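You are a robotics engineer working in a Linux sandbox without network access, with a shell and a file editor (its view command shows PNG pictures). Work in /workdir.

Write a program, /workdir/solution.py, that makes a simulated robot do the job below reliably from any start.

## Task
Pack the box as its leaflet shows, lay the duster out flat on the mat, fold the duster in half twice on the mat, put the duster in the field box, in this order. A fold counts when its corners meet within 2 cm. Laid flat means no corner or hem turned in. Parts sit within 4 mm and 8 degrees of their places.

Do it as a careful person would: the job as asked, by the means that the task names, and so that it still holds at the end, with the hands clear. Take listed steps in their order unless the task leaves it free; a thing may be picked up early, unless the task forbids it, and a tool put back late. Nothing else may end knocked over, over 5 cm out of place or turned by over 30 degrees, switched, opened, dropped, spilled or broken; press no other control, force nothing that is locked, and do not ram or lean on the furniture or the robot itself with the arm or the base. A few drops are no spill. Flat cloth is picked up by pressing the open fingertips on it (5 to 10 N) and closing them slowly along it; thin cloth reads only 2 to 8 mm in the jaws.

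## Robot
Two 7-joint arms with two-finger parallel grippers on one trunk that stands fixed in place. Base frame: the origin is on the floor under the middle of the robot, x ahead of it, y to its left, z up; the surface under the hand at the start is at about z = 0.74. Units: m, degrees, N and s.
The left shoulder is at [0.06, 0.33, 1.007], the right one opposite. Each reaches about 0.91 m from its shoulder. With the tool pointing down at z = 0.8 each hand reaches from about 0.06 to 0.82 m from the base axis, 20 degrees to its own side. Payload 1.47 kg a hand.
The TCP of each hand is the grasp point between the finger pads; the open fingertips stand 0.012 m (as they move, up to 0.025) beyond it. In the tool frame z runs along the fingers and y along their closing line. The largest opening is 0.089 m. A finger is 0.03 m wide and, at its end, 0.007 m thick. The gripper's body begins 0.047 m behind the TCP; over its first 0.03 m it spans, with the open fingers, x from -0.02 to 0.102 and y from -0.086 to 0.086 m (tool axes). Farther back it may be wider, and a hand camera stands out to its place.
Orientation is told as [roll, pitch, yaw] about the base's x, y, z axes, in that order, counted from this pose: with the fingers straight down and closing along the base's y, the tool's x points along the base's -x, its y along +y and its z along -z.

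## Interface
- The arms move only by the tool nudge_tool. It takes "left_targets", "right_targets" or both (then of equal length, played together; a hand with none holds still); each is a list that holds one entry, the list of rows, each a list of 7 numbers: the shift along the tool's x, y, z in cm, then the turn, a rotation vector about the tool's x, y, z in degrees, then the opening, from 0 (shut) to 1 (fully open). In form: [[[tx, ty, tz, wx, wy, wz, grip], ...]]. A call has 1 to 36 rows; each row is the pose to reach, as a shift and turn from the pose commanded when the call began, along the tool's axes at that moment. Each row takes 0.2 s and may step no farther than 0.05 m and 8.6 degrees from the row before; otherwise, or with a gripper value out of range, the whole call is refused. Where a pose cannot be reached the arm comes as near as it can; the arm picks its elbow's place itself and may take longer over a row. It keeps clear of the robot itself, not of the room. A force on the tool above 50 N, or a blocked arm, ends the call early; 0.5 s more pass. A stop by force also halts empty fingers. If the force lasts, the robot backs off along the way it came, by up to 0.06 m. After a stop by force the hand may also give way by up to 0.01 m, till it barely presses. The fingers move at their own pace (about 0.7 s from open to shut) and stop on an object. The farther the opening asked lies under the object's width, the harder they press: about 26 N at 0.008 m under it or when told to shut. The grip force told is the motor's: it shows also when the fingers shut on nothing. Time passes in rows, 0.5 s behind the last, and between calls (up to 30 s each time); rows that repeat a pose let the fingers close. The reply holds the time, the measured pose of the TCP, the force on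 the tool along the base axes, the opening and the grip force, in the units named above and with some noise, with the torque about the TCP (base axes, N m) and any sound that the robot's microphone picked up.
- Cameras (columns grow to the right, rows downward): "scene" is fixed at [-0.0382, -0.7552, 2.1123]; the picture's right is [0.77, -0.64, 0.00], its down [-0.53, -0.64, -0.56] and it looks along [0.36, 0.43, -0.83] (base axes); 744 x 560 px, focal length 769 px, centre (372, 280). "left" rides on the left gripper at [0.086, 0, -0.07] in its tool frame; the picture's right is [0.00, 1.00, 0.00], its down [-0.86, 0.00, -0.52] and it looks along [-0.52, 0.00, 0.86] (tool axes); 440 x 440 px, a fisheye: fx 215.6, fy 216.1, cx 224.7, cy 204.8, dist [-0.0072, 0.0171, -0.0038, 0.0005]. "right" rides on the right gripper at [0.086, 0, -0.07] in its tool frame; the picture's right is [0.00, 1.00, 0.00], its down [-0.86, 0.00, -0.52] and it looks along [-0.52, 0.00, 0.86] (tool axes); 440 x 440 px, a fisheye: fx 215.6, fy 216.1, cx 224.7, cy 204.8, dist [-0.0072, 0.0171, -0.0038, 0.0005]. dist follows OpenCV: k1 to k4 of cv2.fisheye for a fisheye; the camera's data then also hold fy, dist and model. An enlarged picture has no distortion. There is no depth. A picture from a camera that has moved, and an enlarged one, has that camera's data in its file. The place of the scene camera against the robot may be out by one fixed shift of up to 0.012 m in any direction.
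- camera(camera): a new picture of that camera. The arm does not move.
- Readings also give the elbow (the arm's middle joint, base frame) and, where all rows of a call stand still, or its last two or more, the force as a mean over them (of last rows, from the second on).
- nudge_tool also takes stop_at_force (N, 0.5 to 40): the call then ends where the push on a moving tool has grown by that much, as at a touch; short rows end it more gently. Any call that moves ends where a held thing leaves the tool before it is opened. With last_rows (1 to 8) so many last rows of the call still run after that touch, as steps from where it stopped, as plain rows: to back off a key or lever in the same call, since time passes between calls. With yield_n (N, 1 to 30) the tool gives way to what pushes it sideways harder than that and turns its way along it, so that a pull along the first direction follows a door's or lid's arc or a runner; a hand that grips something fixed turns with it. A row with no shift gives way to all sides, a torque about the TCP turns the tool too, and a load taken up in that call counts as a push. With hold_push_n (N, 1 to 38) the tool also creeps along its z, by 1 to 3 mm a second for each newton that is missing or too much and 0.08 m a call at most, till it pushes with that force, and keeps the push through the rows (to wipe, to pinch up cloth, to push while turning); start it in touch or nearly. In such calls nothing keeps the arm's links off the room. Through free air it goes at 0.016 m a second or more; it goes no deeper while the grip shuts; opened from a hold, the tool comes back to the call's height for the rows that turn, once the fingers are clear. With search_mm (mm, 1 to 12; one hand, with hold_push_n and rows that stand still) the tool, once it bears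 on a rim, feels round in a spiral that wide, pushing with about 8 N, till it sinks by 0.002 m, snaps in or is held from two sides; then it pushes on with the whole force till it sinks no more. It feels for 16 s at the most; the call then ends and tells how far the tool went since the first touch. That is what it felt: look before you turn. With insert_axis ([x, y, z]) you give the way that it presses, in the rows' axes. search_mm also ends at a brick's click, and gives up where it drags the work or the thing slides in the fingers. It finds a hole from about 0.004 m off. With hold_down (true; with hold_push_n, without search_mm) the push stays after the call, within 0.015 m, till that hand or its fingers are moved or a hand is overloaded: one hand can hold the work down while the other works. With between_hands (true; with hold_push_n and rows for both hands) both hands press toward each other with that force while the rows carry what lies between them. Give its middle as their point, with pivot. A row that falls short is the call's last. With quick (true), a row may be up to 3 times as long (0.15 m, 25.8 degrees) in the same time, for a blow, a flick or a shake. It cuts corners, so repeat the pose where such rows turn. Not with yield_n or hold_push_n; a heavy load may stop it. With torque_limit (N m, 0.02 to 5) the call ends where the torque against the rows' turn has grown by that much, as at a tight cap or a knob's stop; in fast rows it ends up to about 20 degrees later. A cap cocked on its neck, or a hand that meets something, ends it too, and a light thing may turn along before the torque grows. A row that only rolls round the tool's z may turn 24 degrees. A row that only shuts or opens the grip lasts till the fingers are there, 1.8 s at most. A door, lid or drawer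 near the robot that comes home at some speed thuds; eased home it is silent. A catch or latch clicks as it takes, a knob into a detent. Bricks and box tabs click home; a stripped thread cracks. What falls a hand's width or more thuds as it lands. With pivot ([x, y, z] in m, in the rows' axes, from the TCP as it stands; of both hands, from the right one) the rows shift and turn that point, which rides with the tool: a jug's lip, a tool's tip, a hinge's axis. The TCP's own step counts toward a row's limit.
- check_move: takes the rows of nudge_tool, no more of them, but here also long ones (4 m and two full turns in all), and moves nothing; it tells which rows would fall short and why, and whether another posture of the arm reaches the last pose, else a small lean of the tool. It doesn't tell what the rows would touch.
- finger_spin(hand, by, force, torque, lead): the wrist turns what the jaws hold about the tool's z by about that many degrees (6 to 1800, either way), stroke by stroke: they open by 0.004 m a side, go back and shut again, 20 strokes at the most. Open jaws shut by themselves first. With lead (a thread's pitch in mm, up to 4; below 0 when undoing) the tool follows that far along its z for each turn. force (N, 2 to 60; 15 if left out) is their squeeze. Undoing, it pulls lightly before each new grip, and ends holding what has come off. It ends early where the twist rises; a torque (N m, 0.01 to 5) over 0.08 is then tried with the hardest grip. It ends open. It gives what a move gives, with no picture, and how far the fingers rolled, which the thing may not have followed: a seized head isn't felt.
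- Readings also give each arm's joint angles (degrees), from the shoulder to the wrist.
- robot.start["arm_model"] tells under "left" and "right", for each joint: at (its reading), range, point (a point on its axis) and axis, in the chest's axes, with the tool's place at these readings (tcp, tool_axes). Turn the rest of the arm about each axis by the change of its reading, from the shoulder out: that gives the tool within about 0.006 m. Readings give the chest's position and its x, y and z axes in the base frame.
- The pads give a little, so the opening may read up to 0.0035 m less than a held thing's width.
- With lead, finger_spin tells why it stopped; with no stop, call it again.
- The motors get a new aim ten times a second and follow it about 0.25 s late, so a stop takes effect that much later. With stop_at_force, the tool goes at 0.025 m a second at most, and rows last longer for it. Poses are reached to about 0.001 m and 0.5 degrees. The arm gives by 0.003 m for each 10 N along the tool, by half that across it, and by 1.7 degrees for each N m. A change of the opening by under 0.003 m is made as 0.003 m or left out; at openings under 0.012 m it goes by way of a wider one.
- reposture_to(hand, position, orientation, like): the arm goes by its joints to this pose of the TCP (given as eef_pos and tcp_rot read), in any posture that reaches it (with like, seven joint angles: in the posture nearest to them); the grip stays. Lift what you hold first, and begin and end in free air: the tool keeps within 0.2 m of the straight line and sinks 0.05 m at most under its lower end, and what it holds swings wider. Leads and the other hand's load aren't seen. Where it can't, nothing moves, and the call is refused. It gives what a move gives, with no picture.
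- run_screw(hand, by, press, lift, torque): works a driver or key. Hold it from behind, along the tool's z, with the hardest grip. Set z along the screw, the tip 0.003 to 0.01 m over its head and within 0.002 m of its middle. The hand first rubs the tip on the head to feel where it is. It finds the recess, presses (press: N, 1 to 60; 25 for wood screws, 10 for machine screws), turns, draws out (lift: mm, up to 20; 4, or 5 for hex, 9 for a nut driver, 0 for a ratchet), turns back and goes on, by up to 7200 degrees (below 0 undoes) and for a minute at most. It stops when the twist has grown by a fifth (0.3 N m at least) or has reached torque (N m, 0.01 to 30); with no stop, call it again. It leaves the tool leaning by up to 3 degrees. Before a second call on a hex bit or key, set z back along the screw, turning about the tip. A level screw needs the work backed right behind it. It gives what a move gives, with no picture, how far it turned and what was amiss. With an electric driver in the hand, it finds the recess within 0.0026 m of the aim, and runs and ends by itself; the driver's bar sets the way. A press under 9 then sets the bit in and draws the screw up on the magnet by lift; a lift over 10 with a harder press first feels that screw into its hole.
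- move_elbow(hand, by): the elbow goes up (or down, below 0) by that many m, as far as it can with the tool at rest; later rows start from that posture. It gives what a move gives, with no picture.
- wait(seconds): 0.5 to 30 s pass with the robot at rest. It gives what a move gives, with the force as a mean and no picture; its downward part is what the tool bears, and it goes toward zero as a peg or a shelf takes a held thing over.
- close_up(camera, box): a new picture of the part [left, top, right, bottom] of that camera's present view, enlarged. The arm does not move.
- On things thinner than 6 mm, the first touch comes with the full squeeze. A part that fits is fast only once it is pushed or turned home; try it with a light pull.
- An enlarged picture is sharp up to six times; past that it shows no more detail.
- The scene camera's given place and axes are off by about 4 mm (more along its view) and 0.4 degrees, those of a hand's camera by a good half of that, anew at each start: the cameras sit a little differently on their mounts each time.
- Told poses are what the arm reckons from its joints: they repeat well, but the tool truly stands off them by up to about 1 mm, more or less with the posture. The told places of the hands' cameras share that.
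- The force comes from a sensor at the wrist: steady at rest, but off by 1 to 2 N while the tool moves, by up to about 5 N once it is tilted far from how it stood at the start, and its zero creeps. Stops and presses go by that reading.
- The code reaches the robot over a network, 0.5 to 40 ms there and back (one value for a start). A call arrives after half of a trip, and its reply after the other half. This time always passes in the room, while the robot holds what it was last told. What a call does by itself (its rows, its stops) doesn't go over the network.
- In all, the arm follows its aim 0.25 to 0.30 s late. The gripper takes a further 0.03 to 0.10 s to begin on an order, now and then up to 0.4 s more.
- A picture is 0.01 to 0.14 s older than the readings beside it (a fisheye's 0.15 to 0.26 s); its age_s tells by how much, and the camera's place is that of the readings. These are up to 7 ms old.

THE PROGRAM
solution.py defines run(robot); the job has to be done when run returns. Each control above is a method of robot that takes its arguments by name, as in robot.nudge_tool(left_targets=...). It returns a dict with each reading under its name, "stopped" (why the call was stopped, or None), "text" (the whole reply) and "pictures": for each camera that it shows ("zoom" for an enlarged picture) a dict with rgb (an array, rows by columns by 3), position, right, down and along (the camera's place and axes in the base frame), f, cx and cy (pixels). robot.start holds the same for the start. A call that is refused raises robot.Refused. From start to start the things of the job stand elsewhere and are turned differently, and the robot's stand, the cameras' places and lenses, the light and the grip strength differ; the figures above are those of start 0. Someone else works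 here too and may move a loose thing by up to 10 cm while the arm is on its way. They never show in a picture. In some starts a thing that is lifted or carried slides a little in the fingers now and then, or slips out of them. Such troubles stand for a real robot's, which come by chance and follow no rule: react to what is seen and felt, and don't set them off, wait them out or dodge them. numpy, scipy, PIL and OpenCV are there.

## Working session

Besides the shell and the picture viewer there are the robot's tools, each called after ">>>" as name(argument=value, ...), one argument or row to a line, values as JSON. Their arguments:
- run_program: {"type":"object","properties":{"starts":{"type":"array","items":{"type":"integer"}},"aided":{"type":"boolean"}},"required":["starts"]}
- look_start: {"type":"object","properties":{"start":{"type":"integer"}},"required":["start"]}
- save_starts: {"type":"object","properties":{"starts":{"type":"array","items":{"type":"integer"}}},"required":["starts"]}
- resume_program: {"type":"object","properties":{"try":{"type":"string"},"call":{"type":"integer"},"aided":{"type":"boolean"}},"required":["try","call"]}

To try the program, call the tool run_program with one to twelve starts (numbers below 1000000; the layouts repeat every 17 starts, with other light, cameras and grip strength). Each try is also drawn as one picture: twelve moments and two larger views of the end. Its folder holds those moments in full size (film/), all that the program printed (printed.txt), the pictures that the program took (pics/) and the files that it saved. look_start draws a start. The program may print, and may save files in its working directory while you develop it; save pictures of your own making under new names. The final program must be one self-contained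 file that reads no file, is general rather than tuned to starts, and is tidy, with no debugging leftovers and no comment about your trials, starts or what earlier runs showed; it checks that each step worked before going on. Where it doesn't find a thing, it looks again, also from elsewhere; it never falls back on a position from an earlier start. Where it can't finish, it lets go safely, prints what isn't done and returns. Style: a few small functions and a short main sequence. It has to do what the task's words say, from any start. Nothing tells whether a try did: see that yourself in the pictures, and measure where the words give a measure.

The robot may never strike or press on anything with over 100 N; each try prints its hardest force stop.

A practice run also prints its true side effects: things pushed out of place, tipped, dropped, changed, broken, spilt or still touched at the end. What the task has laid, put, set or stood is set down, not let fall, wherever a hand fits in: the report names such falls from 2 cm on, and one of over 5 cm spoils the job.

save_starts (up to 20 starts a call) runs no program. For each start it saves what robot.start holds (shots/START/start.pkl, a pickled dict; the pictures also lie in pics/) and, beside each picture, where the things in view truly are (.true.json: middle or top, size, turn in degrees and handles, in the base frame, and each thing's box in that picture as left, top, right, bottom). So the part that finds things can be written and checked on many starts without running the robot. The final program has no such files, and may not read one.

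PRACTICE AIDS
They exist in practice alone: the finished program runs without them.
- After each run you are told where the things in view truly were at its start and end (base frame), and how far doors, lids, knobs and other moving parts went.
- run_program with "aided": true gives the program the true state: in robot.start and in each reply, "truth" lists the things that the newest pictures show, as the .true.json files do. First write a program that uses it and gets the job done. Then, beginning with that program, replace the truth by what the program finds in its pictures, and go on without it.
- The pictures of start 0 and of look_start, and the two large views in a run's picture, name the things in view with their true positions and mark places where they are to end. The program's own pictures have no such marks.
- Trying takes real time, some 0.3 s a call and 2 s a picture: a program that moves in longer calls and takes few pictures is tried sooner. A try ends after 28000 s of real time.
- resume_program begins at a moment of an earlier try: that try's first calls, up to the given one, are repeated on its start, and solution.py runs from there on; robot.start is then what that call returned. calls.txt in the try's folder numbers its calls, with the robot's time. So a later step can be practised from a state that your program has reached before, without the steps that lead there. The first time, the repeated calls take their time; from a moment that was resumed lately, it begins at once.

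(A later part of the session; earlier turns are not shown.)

```bash
mkdir -p /workdir/dev; cd /workdir; cat > dev/base.py <<'EOF'
import time, pickle
import numpy as np
import cv2
from scipy.spatial.transform import Rotation as Rot

R0 = np.diag([-1.0, 1.0, -1.0])

def rpy_to_R(rpy):
    return Rot.from_euler('xyz', rpy, degrees=True).as_matrix() @ R0

def down(yaw=0.0, pitch=0.0, roll=0.0):
    return rpy_to_R([roll, pitch, yaw])

class Bot:
    def __init__(s, robot):
        s.r = robot
        s.last = robot.start
        s.grip = {h: min(1.0, robot.start[h + '_gripper_width'] / 0.0887) for h in ('left', 'right')}
    def pos(s, h): return np.array(s.last[h + '_eef_pos'], float)
    def rot(s, h): return rpy_to_R(s.last[h + '_tcp_rot'])
    def force(s, h): return np.array(s.last[h + '_force'], float)
    def width(s, h): return s.last[h + '_gripper_width']
    def rows(s, h, poses):
        p0, Ra = s.pos(h), s.rot(h)
        out = []
        for p, R, g in poses:
            out.append([*map(float, Ra.T @ (np.array(p) - p0) * 100), *map(float, Rot.from_matrix(Ra.T @ R).as_rotvec(degrees=True)), float(g)])
        return out
    def send(s, plan, **kw):
        args = {h + '_targets': [s.rows(h, poses)] for h, poses in plan.items()}
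        s.last = s.r.nudge_tool(**args, **kw)
        for h, poses in plan.items(): s.grip[h] = poses[-1][2]
        return s.last
    def move(s, goals, step=0.04, turn=7.5, hold=0, **kw):
        """goals: hand -> (pos, R, grip)"""
        n = 1
        st = {}
        for h, (p, R, g) in goals.items():
            p0, Ra = s.pos(h), s.rot(h)
            p = p0 if p is None else np.array(p, float)
            R = Ra if R is None else R
            g = s.grip[h] if g is None else g
            rv = Rot.from_matrix(Ra.T @ R).as_rotvec()
            n = max(n, int(np.ceil(np.linalg.norm(p - p0) / step)), int(np.ceil(np.degrees(np.linalg.norm(rv)) / turn)))
            st[h] = (p0, Ra, p, rv, g)
        path = {h: [(p0 + (p - p0) * t, Ra @ Rot.from_rotvec(rv * t).as_matrix(), g) for t in list(np.arange(1, n + 1) / n) + [1] * hold] for h, (p0, Ra, p, rv, g) in st.items()}
        N = n + hold
        for i in range(0, N, 36):
            r = s.send({h: q[i:i + 36] for h, q in path.items()}, **kw)
            if r['stopped']: break
        return r
    def go(s, h, p=None, R=None, g=None, **kw):
        return s.move({h: (p, R, g)}, **kw)

def keep(name, pic):
    pickle.dump(pic, open(name + '.pkl', 'wb'))
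EOF
cat > dev/e1.py <<'EOF'
def run(robot):
    b = Bot(robot)
    t=time.time()
    r = b.go('right', [0.55, -0.33, 1.05], down(0, -45))
    print(r['text']); print(r.keys(), r['pictures'].keys(), time.time()-t)
    r = robot.camera(camera='right'); print(r['text'], time.time()-t)
    r = robot.close_up(camera='right', box=[110,60,340,290]); print(r['text'], time.time()-t)
    print({k:v for k,v in r['pictures']['zoom'].items() if k!='rgb'}, r['pictures']['zoom']['rgb'].shape)
    r = b.go('right', [0.45, -0.42, 1.0], down(0, -31))
    r = robot.camera(camera='right')
    r = robot.close_up(camera='right', box=[110,60,340,290])
    r = b.go('right', [0.53, -0.42, 0.96], down(0, 0))
    r = robot.camera(camera='right')
    r = robot.close_up(camera='right', box=[110,0,340,230])
    r = robot.close_up(camera='scene', box=[360,10,600,170])
    r = robot.close_up(camera='scene', box=[480,95,570,160])
    r = robot.close_up(camera='scene', box=[260,150,380,260])
EOF
cat dev/base.py dev/e1.py > solution.py
```

```text
(no output)
```

>>> run_program(
  starts=[15],
  aided=true,
)

```text
start 15: the program ran to its end; ended at 6 s after 12 calls; force stops 0; side effects: none; picture: runs/002_start15/film.png
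truly, at the start (base frame, m): flight pack middle [0.558, -0.376, 0.795], turned 163.0 degrees; flight pack middle [0.67, -0.433, 0.795], turned 2.0 degrees; glue bottle middle [0.695, -0.307, 0.791], turned 88.0 degrees; propeller tube middle [0.64, -0.329, 0.807], turned -62.0 degrees; cell checker middle [0.545, -0.591, 0.778], turned 18.0 degrees; duster middle [0.614, 0.017, 0.761], its own corners [[0.553, 0.107, 0.741], [0.524, 0.035, 0.745], [0.737, -0.085, 0.741], [0.591, 0.059, 0.781]], 18% lying open; mat top [0.482, 0.024, 0.74], turned -90.0 degrees; field box top [0.344, -0.421, 0.746], turned -90.0 degrees; field box middle [0.375, -0.421, 0.763], turned -90.0 degrees
truly, at the end (base frame, m): flight pack middle [0.558, -0.376, 0.795], turned 163.0 degrees; flight pack middle [0.67, -0.433, 0.795], turned 2.0 degrees; glue bottle middle [0.695, -0.307, 0.791], turned 88.0 degrees; propeller tube middle [0.64, -0.329, 0.807], turned -62.0 degrees; cell checker middle [0.545, -0.591, 0.778], turned 18.0 degrees; duster middle [0.614, 0.017, 0.761], its own corners [[0.553, 0.107, 0.741], [0.524, 0.035, 0.745], [0.737, -0.085, 0.741], [0.591, 0.059, 0.781]], 18% lying open; mat top [0.482, 0.024, 0.74], turned -90.0 degrees; field box top [0.344, -0.421, 0.746], turned -90.0 degrees; field box middle [0.375, -0.421, 0.763], turned -90.0 degrees; field box leaflet middle [0.869, -0.304, 0.873], turned -87.0 degrees; motor leaflet middle [0.763, -0.764, 0.873], turned 0.0 degrees
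time_s: 2.0
left_eef_pos: [0.4533, 0.094, 1.0321]
left_tcp_rot: [0.0, 0.0, 0.0]
left_force: [0.0, 0.1, 0.0]
left_torque: [-0.01, 0.0, -0.01]
left_gripper_width: 0.0889
left_grip_force: 0.1
left_joint angles: [28.2, -4.0, 2.6, 110.7, 0.2, 73.3, -149.2]
left_elbow: [0.0869, 0.313, 1.3029]
right_eef_pos: [0.55, -0.3303, 1.0506]
right_tcp_rot: [0.1, -44.8, 0.1]
right_force: [0.1, 0.0, -1.0]
right_torque: [0.05, -0.1, 0.01]
right_gripper_width: 0.0889
right_grip_force: 0.1
right_joint angles: [-49.1, -33.1, 48.1, 141.6, 59.2, 24.8, 136.7]
right_elbow: [0.0038, -0.2059, 1.2721]
right joints allow a turn about the tool's z of: [40.0, -360.0]
chest position: [-0.0, -0.0, 1.0069]
chest axes: [[1.0, 0.0, 0.0], [0.0, 1.0, 0.0], [0.0, 0.0, 1.0]]
dict_keys(['stopped', 'text', 'time_s', 'left_eef_pos', 'left_tcp_rot', 'left_force', 'left_torque', 'left_gripper_width', 'left_grip_force', 'left_joint angles', 'left_elbow', 'right_eef_pos', 'right_tcp_rot', 'right_force', 'right_torque', 'right_gripper_width', 'right_grip_force', 'right_joint angles', 'right_elbow', "right joints allow a turn about the tool's z of", 'chest position', 'chest axes', 'truth', 'pictures']) dict_keys([]) 1.8411309719085693
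taken 3.2072806358337402
1.43 times; it has an f, cx and cy of its own 4.138530254364014
{'position': array([ 0.44  , -0.3307,  1.0402]), 'right': array([-0.0028,  1.    ,  0.0022]), 'down': array([ 0.2431, -0.0016,  0.97  ]), 'along': array([ 0.97  ,  0.0032, -0.2431]), 'f': 307.5, 'cx': 219.1, 'cy': 286.6, 'age_s': 0.231} (440, 440, 3)
```

```bash
cd /workdir; ls -R runs/002_start15; cat runs/002_start15/calls.txt; cat > dev/mont.py <<'EOF'
import sys
from PIL import Image
def mont(files, out, cols=3, scale=1.0):
    ims=[Image.open(f).convert('RGB') for f in files]
    ims=[i.resize((int(i.width*scale),int(i.height*scale)),Image.LANCZOS) for i in ims]
    w=max(i.width for i in ims);h=max(i.height for i in ims)
    rows=(len(ims)+cols-1)//cols
    m=Image.new('RGB',(w*cols,h*rows))
    for k,i in enumerate(ims): m.paste(i,((k%cols)*w,(k//cols)*h))
    m.save(out)
if __name__=='__main__':
    mont(sys.argv[4:],sys.argv[1],int(sys.argv[2]),float(sys.argv[3]))
EOF
cd runs/002_start15/pics; python3 /workdir/dev/mont.py /workdir/tmp/a.png 3 1.2 $(ls *.png | grep -v 000_ | head -6);  python3 /workdir/dev/mont.py /workdir/tmp/b.png 2 1 $(ls *.png | tail -3)
```

```text
runs/002_start15:
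calls.txt
film
film.png
pics
printed.txt
solution.py

runs/002_start15/film:
00_0s.png
01_0s.png
02_0s.png
03_6s.png
04_6s.png
05_6s.png
06_6s.png
07_6s.png
08_6s.png
09_6s.png
10_6s.png
11_6s.png

runs/002_start15/pics:
000_left.json
000_left.png
000_right.json
000_right.png
000_scene.json
000_scene.png
002_right.json
002_right.png
003_zoom.json
003_zoom.png
005_right.json
005_right.png
006_zoom.json
006_zoom.png
009_right.json
009_right.png
010_zoom.json
010_zoom.png
011_zoom.json
011_zoom.png
012_zoom.json
012_zoom.png
013_zoom.json
013_zoom.png
1 2.0 s nudge_tool
2 2.0 s camera
3 2.0 s close_up
4 3.4 s nudge_tool
5 3.4 s camera
6 3.4 s close_up
7 5.5 s nudge_tool
8 5.6 s camera
9 5.6 s close_up
10 5.6 s close_up
11 5.7 s close_up
12 5.7 s close_up
```

View /workdir/tmp/a.png

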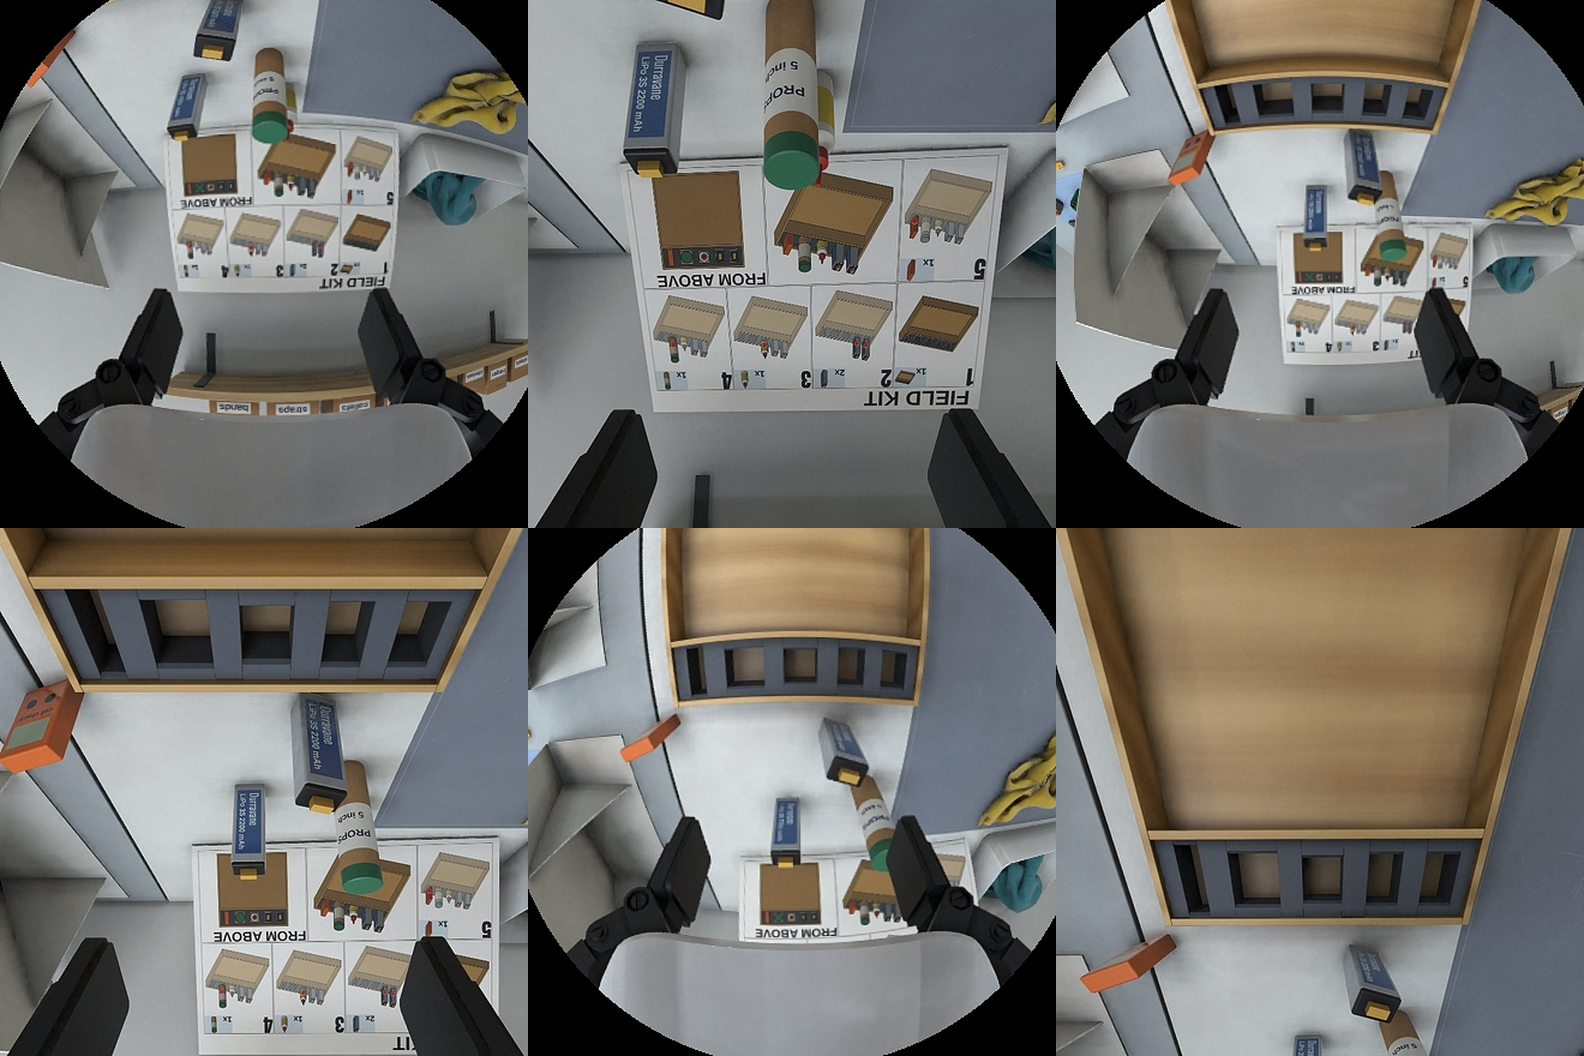

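View /workdir/tmp/b.png

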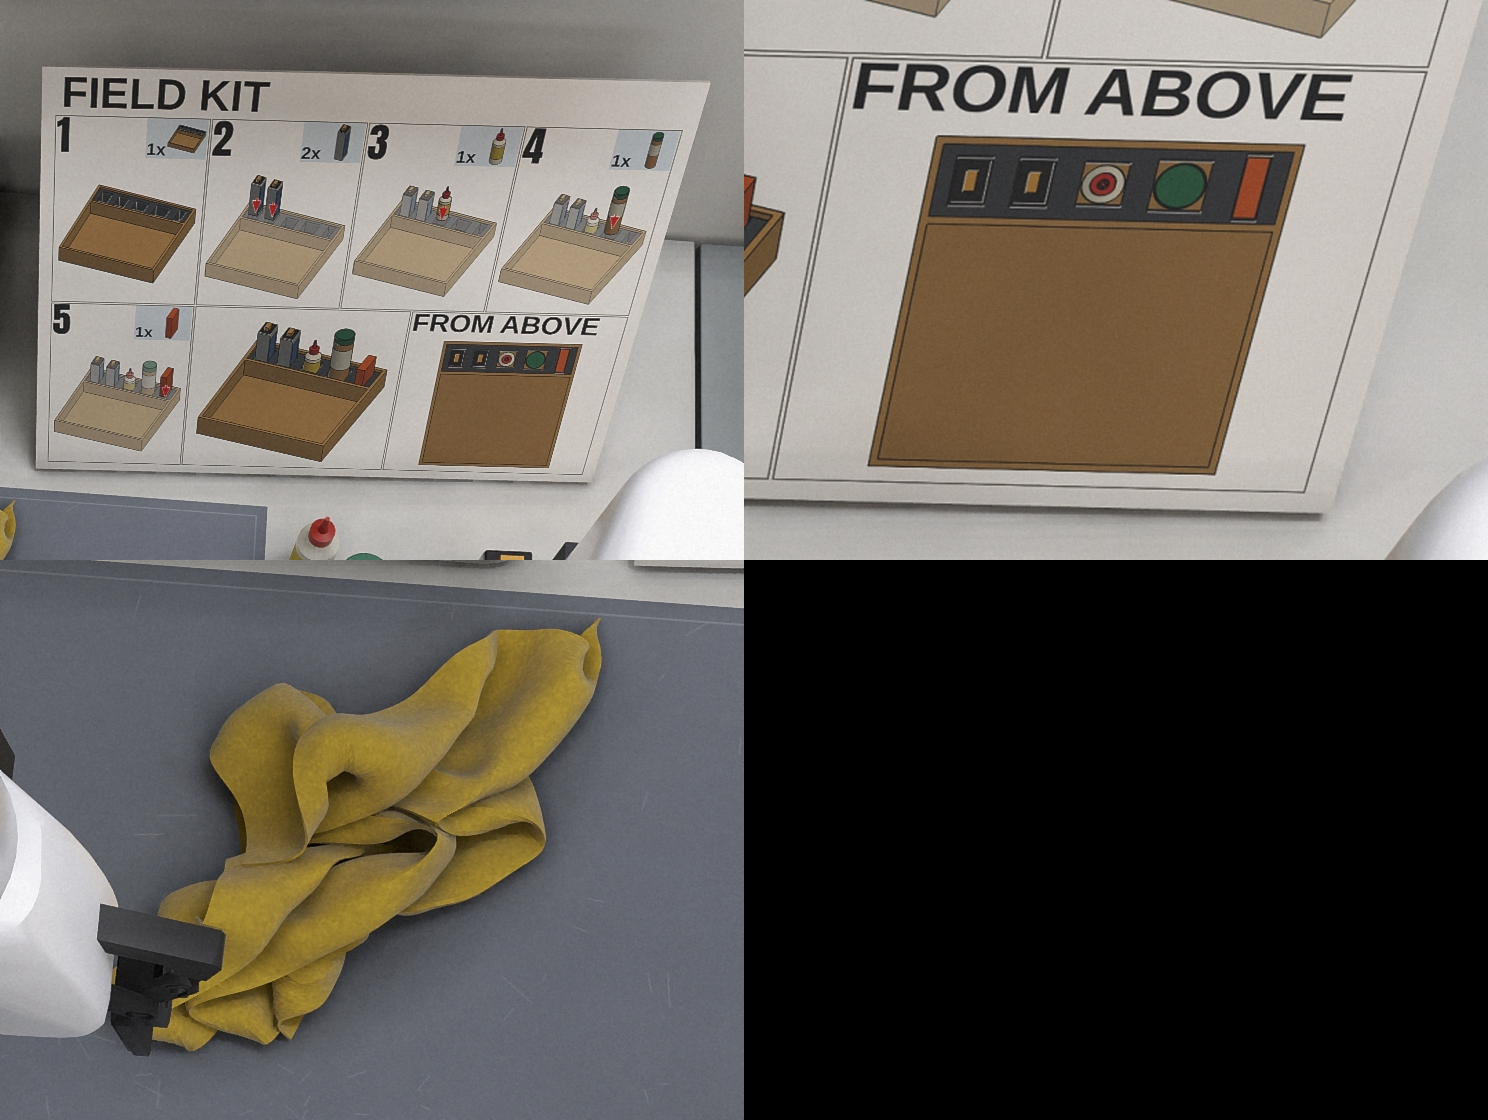

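```bash
cd /workdir; cat > dev/e2.py <<'EOF'
def duster(r):
    for t in r['truth']['things'] if isinstance(r['truth'], dict) else r['truth']:
        if t['name']=='duster': return t
T0=time.time()
def log(b, s, h='left'):
    r=b.last
    print(f"[{time.time()-T0:.0f}s sim {r['time_s']}] {s}: pos {r[h+'_eef_pos']} F {r[h+'_force']} w {r[h+'_gripper_width']} gf {r[h+'_grip_force']} stop {r['stopped']}")
def run(robot):
    b = Bot(robot)
    r = robot.close_up(camera='scene', box=[420,100,490,155])
    r = robot.close_up(camera='scene', box=[370,100,430,155])
    r = robot.close_up(camera='scene', box=[425,35,485,95])
    d = duster(robot.start); print(d)
    c = np.array(d['own_corners'][2])
    c = np.array([0.70,-0.05,0.74])
    b.move({'left':([c[0],c[1],0.85], down(0), 0.6),'right':([0.35,-0.4,1.1],None,None)}); log(b,'above')
    robot.camera(camera='left')
    b.go('left',[c[0],c[1],0.74], stop_at_force=5); log(b,'touch')
    robot.camera(camera='left')
    b.send({'left':[(b.pos('left'),b.rot('left'),g) for g in np.linspace(0.6,0,8)]+[(b.pos('left'),b.rot('left'),0)]*2}, hold_push_n=6); log(b,'shut')
    robot.camera(camera='left')
    b.go('left',[0.6,0,1.0], step=0.03); log(b,'up')
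    r=robot.camera(camera='scene'); print(duster(r))
    b.go('left',[0.5,0,1.3], step=0.03); log(b,'up')
    r=robot.camera(camera='scene'); print(duster(r))
    robot.camera(camera='left')
    robot.camera(camera='right')
    b.last=robot.wait(seconds=2); log(b,'wait')
    r=robot.camera(camera='scene'); print(duster(r))
EOF
cat dev/base.py dev/e2.py > solution.py
```

```text
(no output)
```

>>> run_program(
  starts=[15],
  aided=true,
)

```text
start 15: the program ran to its end; ended at 13 s after 17 calls; force stops 0; side effects: none; picture: runs/003_start15/film.png
truly, at the start (base frame, m): flight pack middle [0.558, -0.376, 0.795], turned 163.0 degrees; flight pack middle [0.67, -0.433, 0.795], turned 2.0 degrees; glue bottle middle [0.695, -0.307, 0.791], turned 88.0 degrees; propeller tube middle [0.64, -0.329, 0.807], turned -62.0 degrees; cell checker middle [0.545, -0.591, 0.778], turned 18.0 degrees; duster middle [0.614, 0.017, 0.761], its own corners [[0.553, 0.107, 0.741], [0.524, 0.035, 0.745], [0.737, -0.085, 0.741], [0.591, 0.059, 0.781]], 18% lying open; mat top [0.482, 0.024, 0.74], turned -90.0 degrees; field box top [0.344, -0.421, 0.746], turned -90.0 degrees; field box middle [0.375, -0.421, 0.763], turned -90.0 degrees
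truly, at the end (base frame, m): flight pack middle [0.558, -0.376, 0.795], turned 163.0 degrees; flight pack middle [0.67, -0.433, 0.795], turned 2.0 degrees; glue bottle middle [0.695, -0.307, 0.791], turned 88.0 degrees; propeller tube middle [0.64, -0.329, 0.807], turned -62.0 degrees; cell checker middle [0.545, -0.591, 0.778], turned 18.0 degrees; duster middle [0.614, 0.017, 0.761], its own corners [[0.553, 0.107, 0.741], [0.524, 0.035, 0.745], [0.737, -0.085, 0.741], [0.591, 0.059, 0.781]], 18% lying open; mat top [0.482, 0.024, 0.74], turned -90.0 degrees; field box top [0.344, -0.421, 0.746], turned -90.0 degrees; laundry tub middle [0.872, 0.104, 0.782], turned -90.0 degrees; teal t-shirt middle [0.881, 0.114, 0.779], its own corners (two of the hem, then the upper outer ends) [[0.8, 0.119, 0.746], [0.876, 0.137, 0.745], [0.897, 0.016, 0.745], [0.82, 0.187, 0.747]], the middle of its top edge [0.973, 0.062, 0.746], 17% lying open; field box middle [0.375, -0.421, 0.763], turned -90.0 degrees; field box leaflet middle [0.869, -0.304, 0.873], turned -87.0 degrees
{'name': 'duster', 'centre': [0.614, 0.017, 0.761], 'corners': [[0.737, -0.085, 0.741], [0.54, 0.117, 0.76], [0.516, 0.098, 0.759], [0.715, -0.088, 0.745]], 'top_z': 0.815, 'own_corners': [[0.553, 0.107, 0.741], [0.524, 0.035, 0.745], [0.737, -0.085, 0.741], [0.591, 0.059, 0.781]], 'lies_open': 0.18}
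[7s sim 2.7] above: pos [0.6754, -0.0356, 0.8669] F [-0.3, 0.0, 0.0] w 0.0526 gf 0.1 stop None
[11s sim 4.2] touch: pos [0.6789, -0.0369, 0.8465] F [-0.1, 0.0, 0.2] w 0.0526 gf 0.0 stop None
[17s sim 8.2] shut: pos [0.679, -0.0376, 0.8185] F [0.0, 0.0, 0.2] w 0.0 gf 22.8 stop None
[21s sim 9.3] up: pos [0.658, -0.0272, 0.8707] F [0.1, -0.1, 0.0] w 0.0 gf 22.4 stop None
{'name': 'duster', 'centre': [0.614, 0.017, 0.761], 'corners': [[0.737, -0.085, 0.741], [0.54, 0.117, 0.76], [0.516, 0.098, 0.759], [0.715, -0.088, 0.745]], 'top_z': 0.815, 'own_corners': [[0.553, 0.107, 0.741], [0.524, 0.035, 0.745], [0.737, -0.085, 0.741], [0.591, 0.059, 0.781]], 'lies_open': 0.18}
[25s sim 10.3] up: pos [0.6499, -0.0272, 0.8991] F [0.1, -0.4, 0.3] w 0.0 gf 23.1 stop None
{'name': 'duster', 'centre': [0.614, 0.017, 0.761], 'corners': [[0.737, -0.085, 0.741], [0.54, 0.117, 0.76], [0.516, 0.098, 0.759], [0.715, -0.088, 0.745]], 'top_z': 0.815, 'own_corners': [[0.553, 0.107, 0.741], [0.524, 0.035, 0.745], [0.737, -0.085, 0.741], [0.591, 0.059, 0.781]], 'lies_open': 0.18}
[32s sim 13.0] wait: pos [0.6497, -0.0267, 0.8985] F [-0.1, -0.3, -0.1] w 0.0 gf 22.3 stop None
{'name': 'duster', 'centre': [0.614, 0.017, 0.761], 'corners': [[0.737, -0.085, 0.741], [0.54, 0.117, 0.76], [0.516, 0.098, 0.759], [0.715, -0.088, 0.745]], 'top_z': 0.815, 'own_corners': [[0.553, 0.107, 0.741], [0.524, 0.035, 0.745], [0.737, -0.085, 0.741], [0.591, 0.059, 0.781]], 'lies_open': 0.18}
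```

View /workdir/runs/003_start15/film.png

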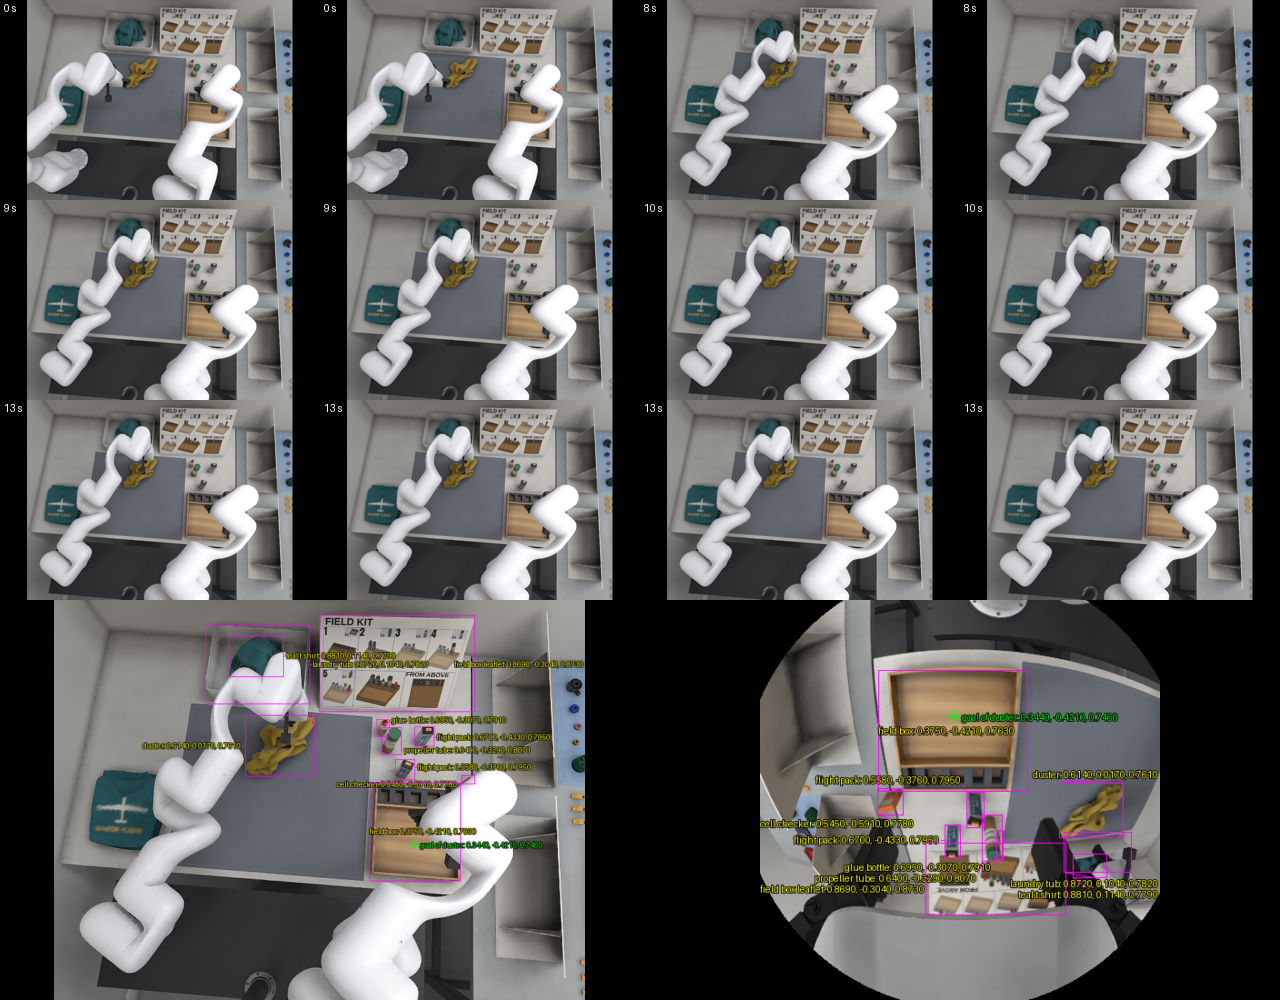

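```bash
cd /workdir/runs/003_start15; cat calls.txt;  python3 /workdir/dev/mont.py /workdir/tmp/b.png 2 1 $(ls pics/*zoom.png | head -3)
```

```text
1 0.1 s close_up
2 0.1 s close_up
3 0.1 s close_up
4 2.7 s nudge_tool
5 2.7 s camera
6 4.2 s nudge_tool
7 4.2 s camera
8 8.2 s nudge_tool
9 8.2 s camera
10 9.3 s nudge_tool
11 9.4 s camera
12 10.3 s nudge_tool
13 10.4 s camera
14 10.4 s camera
15 10.4 s camera
16 13.0 s wait
17 13.0 s camera
```

View /workdir/tmp/b.png

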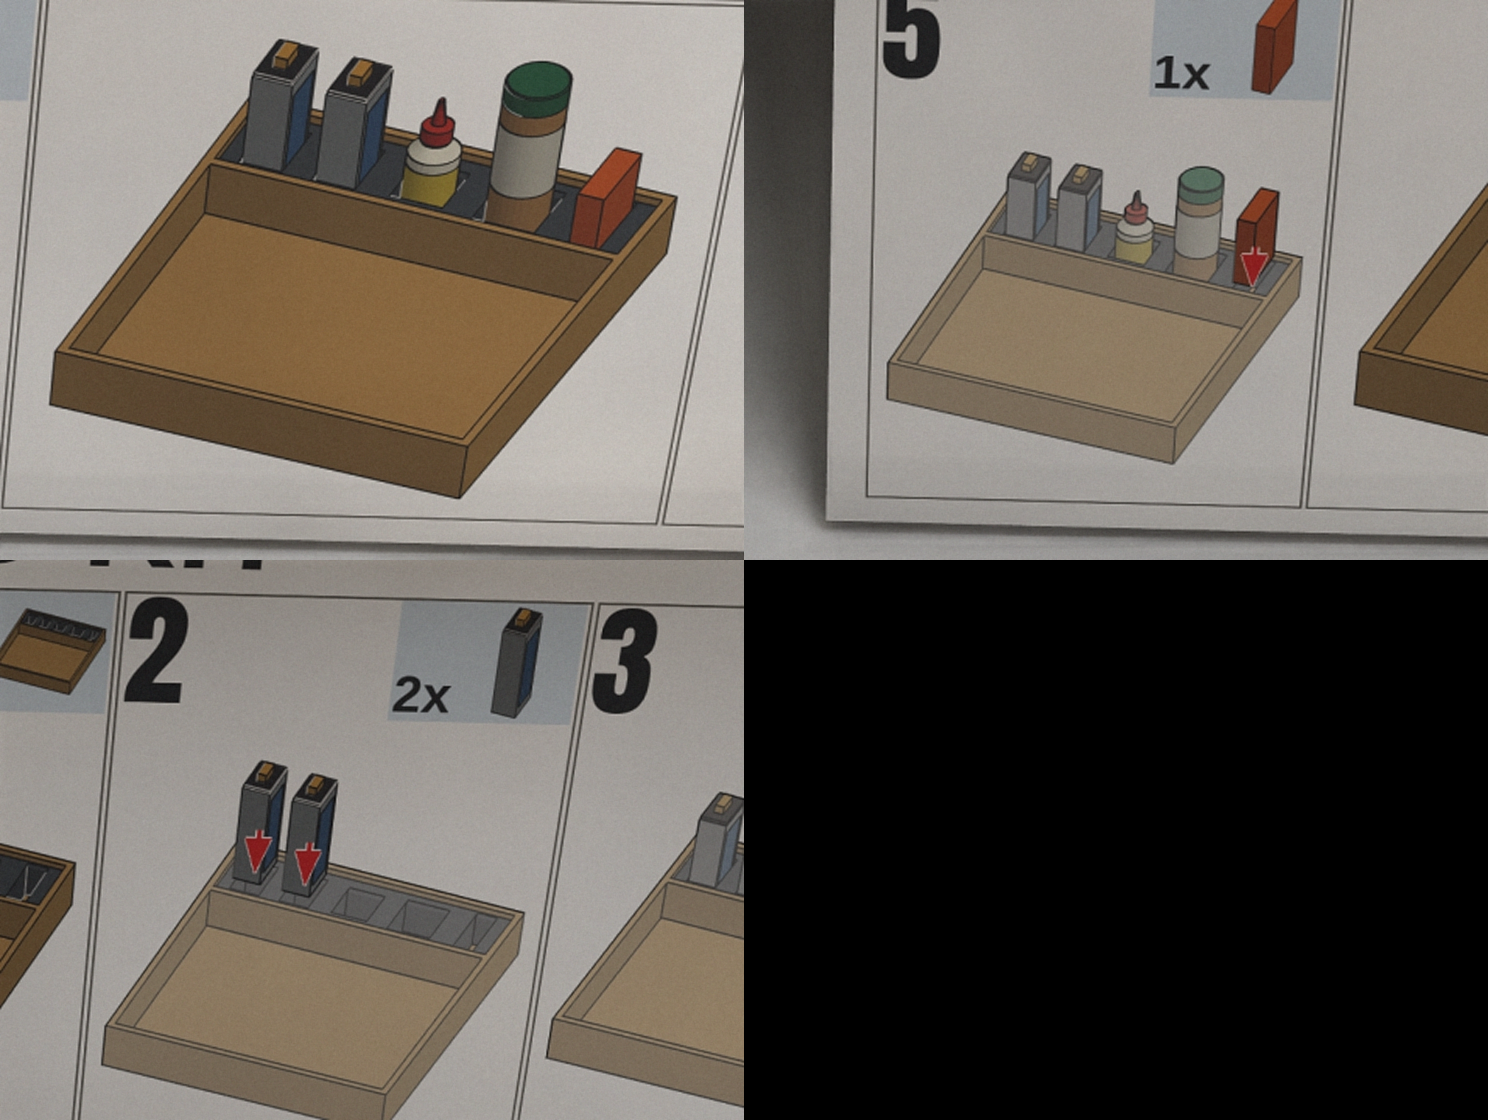

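```bash
cd /workdir; python3 -c "
import pickle,numpy as np
for s in [0,1,2,3,4,5,6,7,8,9,10,11,13,14,15,16]:
    st=pickle.load(open(f'shots/{s}/start.pkl','rb'))
    print(s,st['left_tcp_rot'],st['left_joint angles'],st['right_tcp_rot'],st['right_joint angles'], [ (round(st['pictures'][c]['f']),st['pictures'][c]['cx'],st['pictures'][c]['cy'],st['pictures'][c]['rgb'].shape[:2]) for c in ('left','right')])
"
cat > dev/base.py <<'EOF'
import time, pickle
import numpy as np
import cv2
from scipy.spatial.transform import Rotation as Rot

R0 = np.diag([-1.0, 1.0, -1.0])
SHOULDER = {'left': np.array([0.06, 0.33, 1.007]), 'right': np.array([0.06, -0.33, 1.007])}
T0 = time.time()
np.set_printoptions(precision=4, suppress=True, linewidth=200)

def rpy_to_R(rpy):
    return Rot.from_euler('xyz', rpy, degrees=True).as_matrix() @ R0

def orient(yaw, lean=(0, 0)):
    """lean: horizontal vector (deg) toward which the fingers point"""
    return (Rot.from_rotvec([lean[1], -lean[0], 0], degrees=True) * Rot.from_euler('z', yaw, degrees=True)).as_matrix() @ R0

def azimuth(h, p):
    d = np.array(p[:2]) - SHOULDER[h][:2]
    return np.degrees(np.arctan2(d[1], d[0]))

def wrist_dist(h, p, R):
    z = R[:, 2]
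    w = np.array(p) - 0.247 * z - SHOULDER[h]
    a = w @ z
    r = np.linalg.norm(w - a * z)
    return np.hypot(a, r - 0.076)

def lean_for(h, p, reach=0.625):
    d = np.array(p[:2]) - SHOULDER[h][:2]; d /= np.linalg.norm(d)
    for a in range(0, 90, 2):
        if wrist_dist(h, p, orient(0, d * a)) < reach: return d * a
    return d * 90

class Bot:
    def __init__(s, robot):
        s.r = robot
        s.last = robot.start
        s.grip = {h: min(1.0, robot.start[h + '_gripper_width'] / 0.0887) for h in ('left', 'right')}
    def pos(s, h): return np.array(s.last[h + '_eef_pos'], float)
    def rot(s, h): return rpy_to_R(s.last[h + '_tcp_rot'])
    def force(s, h): return np.array(s.last[h + '_force'], float)
    def width(s, h): return s.last[h + '_gripper_width']
    def angles(s, h):
        R = s.rot(h); z = R[:, 2]
        ang = np.degrees(np.arccos(np.clip(-z[2], -1, 1)))
        lean = z[:2] / (np.linalg.norm(z[:2]) + 1e-12) * ang
        M = orient(0, lean).T @ R
        yaw = -np.degrees(np.arctan2(M[1, 0], M[0, 0]))
        q7 = s.last[h + '_joint angles'][6] * (1 if h == 'right' else -1)
        guess = azimuth(h, s.pos(h)) + 180 - q7
        return yaw + 360 * round((guess - yaw) / 360), lean
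    def rows(s, h, poses):
        p0, Ra = s.pos(h), s.rot(h)
        return [[*map(float, Ra.T @ (np.array(p) - p0) * 100), *map(float, Rot.from_matrix(Ra.T @ R).as_rotvec(degrees=True)), float(g)] for p, R, g in poses]
    def send(s, plan, **kw):
        args = {h + '_targets': [s.rows(h, poses)] for h, poses in plan.items()}
        s.last = s.r.nudge_tool(**args, **kw)
        for h, poses in plan.items(): s.grip[h] = poses[-1][2]
        extra = [l for l in s.last['text'].split('\n') if not l.startswith(('time_s', 'left_', 'right_', 'chest', 'left joints allow', 'right joints allow'))]
        if extra: print('   NOTE', extra)
        return s.last
    def path(s, ways, step=0.04, turn=7.5, hold=0, **kw):
        """ways: hand -> list of (pos, yaw, lean, grip); equal lengths"""
        cur = {h: np.r_[s.pos(h), s.angles(h)[0], s.angles(h)[1], s.grip[h]] for h in ways}
        out = {h: [] for h in ways}
        for k in range(len(next(iter(ways.values())))):
            nxt = {}; n = 1
            for h in ways:
                p, yaw, lean, g = ways[h][k]; c = cur[h]
                nxt[h] = np.r_[c[:3] if p is None else p, c[3] if yaw is None else yaw, c[4:6] if lean is None else lean, c[6] if g is None else g]
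                d = nxt[h] - c
                n = max(n, int(np.ceil(np.linalg.norm(d[:3]) / step)), int(np.ceil((abs(d[3]) + np.linalg.norm(d[4:6])) / turn)))
            for h in ways:
                for t in np.arange(1, n + 1) / n:
                    v = cur[h] + (nxt[h] - cur[h]) * t
                    out[h].append((v[:3], orient(v[3], v[4:6]), v[6]))
            cur = nxt
        for h in out: out[h] += [out[h][-1]] * hold
        N = len(next(iter(out.values())))
        chunk = 36
        i = 0
        while i < N:
            n = chunk
            # keep the turn of one call under 170 degrees
            for h in out:
                Ra = s.rot(h)
                for j, q in enumerate(out[h][i:i + n]):
                    if np.degrees(Rot.from_matrix(Ra.T @ q[1]).magnitude()) > 165: n = min(n, j); break
            r = s.send({h: q[i:i + n] for h, q in out.items()}, **kw)
            i += n
            if r['stopped']: return False
            if any(np.linalg.norm(s.pos(h) - out[h][min(i, N) - 1][0]) > 0.008 for h in out) and 'hold_push_n' not in kw:
                print('   SHORT', {h: (s.pos(h), out[h][min(i, N) - 1][0], s.last[h + '_joint angles']) for h in out}); return False
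        return True
    def go(s, h, p=None, yaw=None, lean=None, g=None, **kw):
        return s.path({h: [(p, yaw, lean, g)]}, **kw)
    def both(s, l, r, **kw):
        f = lambda a: tuple(a) + (None,) * (4 - len(a))
        return s.path({'left': [f(l)], 'right': [f(r)]}, **kw)
    def yaw_near(s, h, p, yaw, period=180, margin=20):
        cur = s.angles(h)[0]; az = azimuth(h, p)
        c = [yaw + period * k for k in range(-6, 7) if margin <= yaw + period * k - az <= 360 - margin]
        return min(c, key=lambda y: abs(y - cur)) if c else None

def things(r):
    return r['truth']['things'] if isinstance(r['truth'], dict) else r['truth']
def duster(r):
    for t in things(r):
        if t['name'] == 'duster': return t
def log(b, s, hs=('left',)):
    r = b.last
    if isinstance(hs, str): hs = (hs,)
    print(f"[{time.time()-T0:.0f}s sim {r['time_s']}] {s}: " + ' || '.join(f"{h[0]} {r[h+'_eef_pos']} F {r[h+'_force']} w {r[h+'_gripper_width']} gf {r[h+'_grip_force']}" for h in hs), r['stopped'] or '')

def project(pic, P):
    P = np.asarray(P, float) - pic['position']
    x, y, z = P @ pic['right'], P @ pic['down'], P @ pic['along']
    if pic.get('model') == 'fisheye':
        r = np.hypot(x, y) + 1e-12
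        t = np.arctan2(r, z); k = pic['dist']
        td = t * (1 + k[0] * t**2 + k[1] * t**4 + k[2] * t**6 + k[3] * t**8)
        return np.stack([pic['cx'] + pic['f'] * td * x / r, pic['cy'] + pic['fy'] * td * y / r], -1)
    return np.stack([pic['cx'] + pic['f'] * x / z, pic['cy'] + pic['f'] * y / z], -1)

def snap(b, cam):
    r = b.r.camera(camera=cam); b.last = {**b.last, **{k: v for k, v in r.items() if k not in ('stopped',)}}
    return r['pictures'][cam]

def zoom_at(b, cam, pic, P, half):
    P = np.array(P, float)
    u = project(pic, P); d = np.linalg.norm(P - pic['position'])
    s = half / d * pic['f']; H, W = pic['rgb'].shape[:2]
    box = [max(0, u[0] - s), max(0, u[1] - s), min(W, u[0] + s), min(H, u[1] + s)]
    try:
        return b.r.close_up(camera=cam, box=[int(v) for v in box])['pictures']['zoom']
    except b.r.Refused as e:
        print('zoom refused', e, box)
EOF
cat > dev/e2.py <<'EOF'
def run(robot):
    b = Bot(robot)
    d = duster(robot.start); print(d)
    c = np.array(d['centre'])
    ln = lean_for('left',[c[0],c[1],0.80])
    print('lean', ln)
    b.both(([c[0],c[1],0.86], 90, lean_for('left',[c[0],c[1],0.86]), 0.6),([0.35,-0.4,1.1],90)); log(b,'above')
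    b.go('left',[c[0],c[1],0.80], lean=ln); log(b,'above')
    b.go('left',[c[0],c[1],0.74], stop_at_force=4); log(b,'touch')
    snap(b,'left')
    b.send({'left':[(b.pos('left'),b.rot('left'),g) for g in np.linspace(0.6,0,8)]+[(b.pos('left'),b.rot('left'),0)]*2}, hold_push_n=6); log(b,'shut')
    snap(b,'left')
    b.go('left',[0.55,0.05,0.95], lean=(0,0), step=0.03); log(b,'up')
    b.both(([0.48,0.05,1.25],None,lean_for('left',[0.48,0.05,1.25])),([0.45,-0.3,1.0],90,(0,59)), step=0.03); log(b,'up',('left','right'))
    p=snap(b,'right'); print(duster(b.last))
    zoom_at(b,'right',p,[0.48,0.05,1.03],0.27)
    b.last=robot.wait(seconds=2); log(b,'wait')
    p=snap(b,'scene'); print(duster(b.last))
    zoom_at(b,'scene',p,[0.48,0.05,1.03],0.27)
EOF
cat dev/base.py dev/e2.py > solution.py
```

```text
0 [0.0, 0.0, 0.0] [32.7, -9.1, 7.3, 111.4, 1.2, 77.7, -140.4] [0.1, -0.1, 0.1] [-36.2, -16.1, -18.8, 114.5, -5.1, 80.9, 126.4] [(216, 224.7, 204.8, (440, 440)), (216, 224.7, 204.8, (440, 440))]
1 [0.1, -0.1, -0.2] [39.8, -13.5, -1.7, 116.3, -0.6, 77.1, -141.9] [0.0, 0.0, 0.0] [-53.2, -15.3, -2.7, 118.3, -0.7, 77.0, 124.4] [(216, 224.7, 204.8, (440, 440)), (216, 224.7, 204.8, (440, 440))]
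2 [-0.1, 0.0, 0.0] [60.5, -19.8, -21.2, 115.6, -7.0, 83.0, -138.7] [0.0, 0.0, 0.0] [-55.2, -15.3, 7.5, 113.8, 2.0, 81.4, 131.7] [(216, 224.7, 204.8, (440, 440)), (216, 224.7, 204.8, (440, 440))]
3 [0.0, 0.0, 0.0] [41.1, -7.6, -11.7, 112.3, -1.6, 75.1, -150.1] [0.0, 0.0, 0.0] [-87.8, -17.3, 27.4, 121.8, 8.2, 73.9, 116.3] [(216, 224.7, 204.8, (440, 440)), (216, 224.7, 204.8, (440, 440))]
4 [0.0, 0.0, 0.0] [4.8, 5.0, 23.2, 108.0, -2.1, 67.5, -151.2] [0.0, 0.0, 0.0] [-54.3, -6.2, 40.2, 114.8, 4.3, 70.0, 164.3] [(216, 224.7, 204.8, (440, 440)), (216, 224.7, 204.8, (440, 440))]
5 [0.0, 0.0, 0.0] [28.8, -0.8, 4.0, 110.8, 0.1, 70.1, -147.2] [0.0, -0.1, -0.1] [71.5, -24.6, -61.3, 117.6, -22.1, 75.8, -161.7] [(216, 224.7, 204.8, (440, 440)), (216, 224.7, 204.8, (440, 440))]
6 [0.0, 0.0, -0.1] [39.8, -13.6, -1.7, 116.9, -0.4, 76.7, -141.9] [0.0, 0.0, 0.0] [-51.9, -14.9, -3.0, 111.2, -0.7, 83.6, 125.3] [(216, 224.7, 204.8, (440, 440)), (216, 224.7, 204.8, (440, 440))]
7 [0.0, 0.0, 0.0] [29.0, -1.0, 4.0, 107.5, 0.1, 73.5, -147.0] [0.0, -0.1, 0.0] [-75.0, -15.8, 16.5, 122.4, 4.7, 72.9, 119.5] [(216, 224.7, 204.8, (440, 440)), (216, 224.7, 204.8, (440, 440))]
8 [0.0, 0.0, 0.1] [121.7, -31.6, -97.1, 102.1, -32.4, 75.9, -147.8] [0.1, 0.0, 0.0] [-54.4, -15.3, 7.8, 122.1, 2.2, 73.1, 132.4] [(216, 224.7, 204.8, (440, 440)), (216, 224.7, 204.8, (440, 440))]
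9 [0.0, 0.0, -0.1] [23.8, 4.0, 12.7, 106.7, -0.9, 69.4, -143.3] [0.1, -0.1, 0.0] [-35.7, -16.1, -19.7, 112.9, -5.3, 82.4, 126.0] [(216, 224.7, 204.8, (440, 440)), (216, 224.7, 204.8, (440, 440))]
10 [0.0, 0.1, 0.0] [20.5, 2.0, 9.9, 105.6, -0.3, 72.5, -149.6] [0.0, 0.0, 0.0] [69.5, -26.6, -55.9, 121.2, -22.5, 75.6, -157.5] [(216, 224.7, 204.8, (440, 440)), (216, 224.7, 204.8, (440, 440))]
11 [0.0, -0.1, 0.0] [28.1, -1.7, 4.4, 107.0, 0.1, 74.7, -147.6] [0.0, 0.0, 0.0] [-65.4, -15.2, 7.5, 122.9, 2.0, 72.2, 121.2] [(216, 224.7, 204.8, (440, 440)), (216, 224.7, 204.8, (440, 440))]
13 [0.0, -0.1, 0.1] [13.7, 1.7, 13.8, 103.6, -0.4, 74.7, -152.3] [-0.1, 0.0, 0.1] [-61.7, -28.4, 39.9, 116.3, 17.7, 86.4, 153.4] [(216, 224.7, 204.8, (440, 440)), (216, 224.7, 204.8, (440, 440))]
14 [0.0, 0.0, 0.1] [28.7, -0.8, 4.0, 111.7, 0.0, 69.1, -147.3] [0.0, 0.0, -0.1] [-48.4, -15.3, -2.3, 116.5, -0.6, 78.8, 129.5] [(216, 224.7, 204.8, (440, 440)), (216, 224.7, 204.8, (440, 440))]
15 [0.0, 0.0, 0.0] [28.2, -3.9, 2.6, 110.6, 0.2, 73.3, -149.2] [0.0, 0.0, -0.1] [-64.5, -31.6, 46.2, 122.2, 22.5, 81.6, 153.7] [(216, 224.7, 204.8, (440, 440)), (216, 224.7, 204.8, (440, 440))]
16 [0.0, 0.0, 0.0] [20.3, 2.2, 10.0, 105.1, -0.4, 72.7, -149.7] [0.0, 0.0, 0.0] [-52.6, -14.9, -3.1, 111.3, -0.8, 83.6, 124.6] [(216, 224.7, 204.8, (440, 440)), (216, 224.7, 204.8, (440, 440))]
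```

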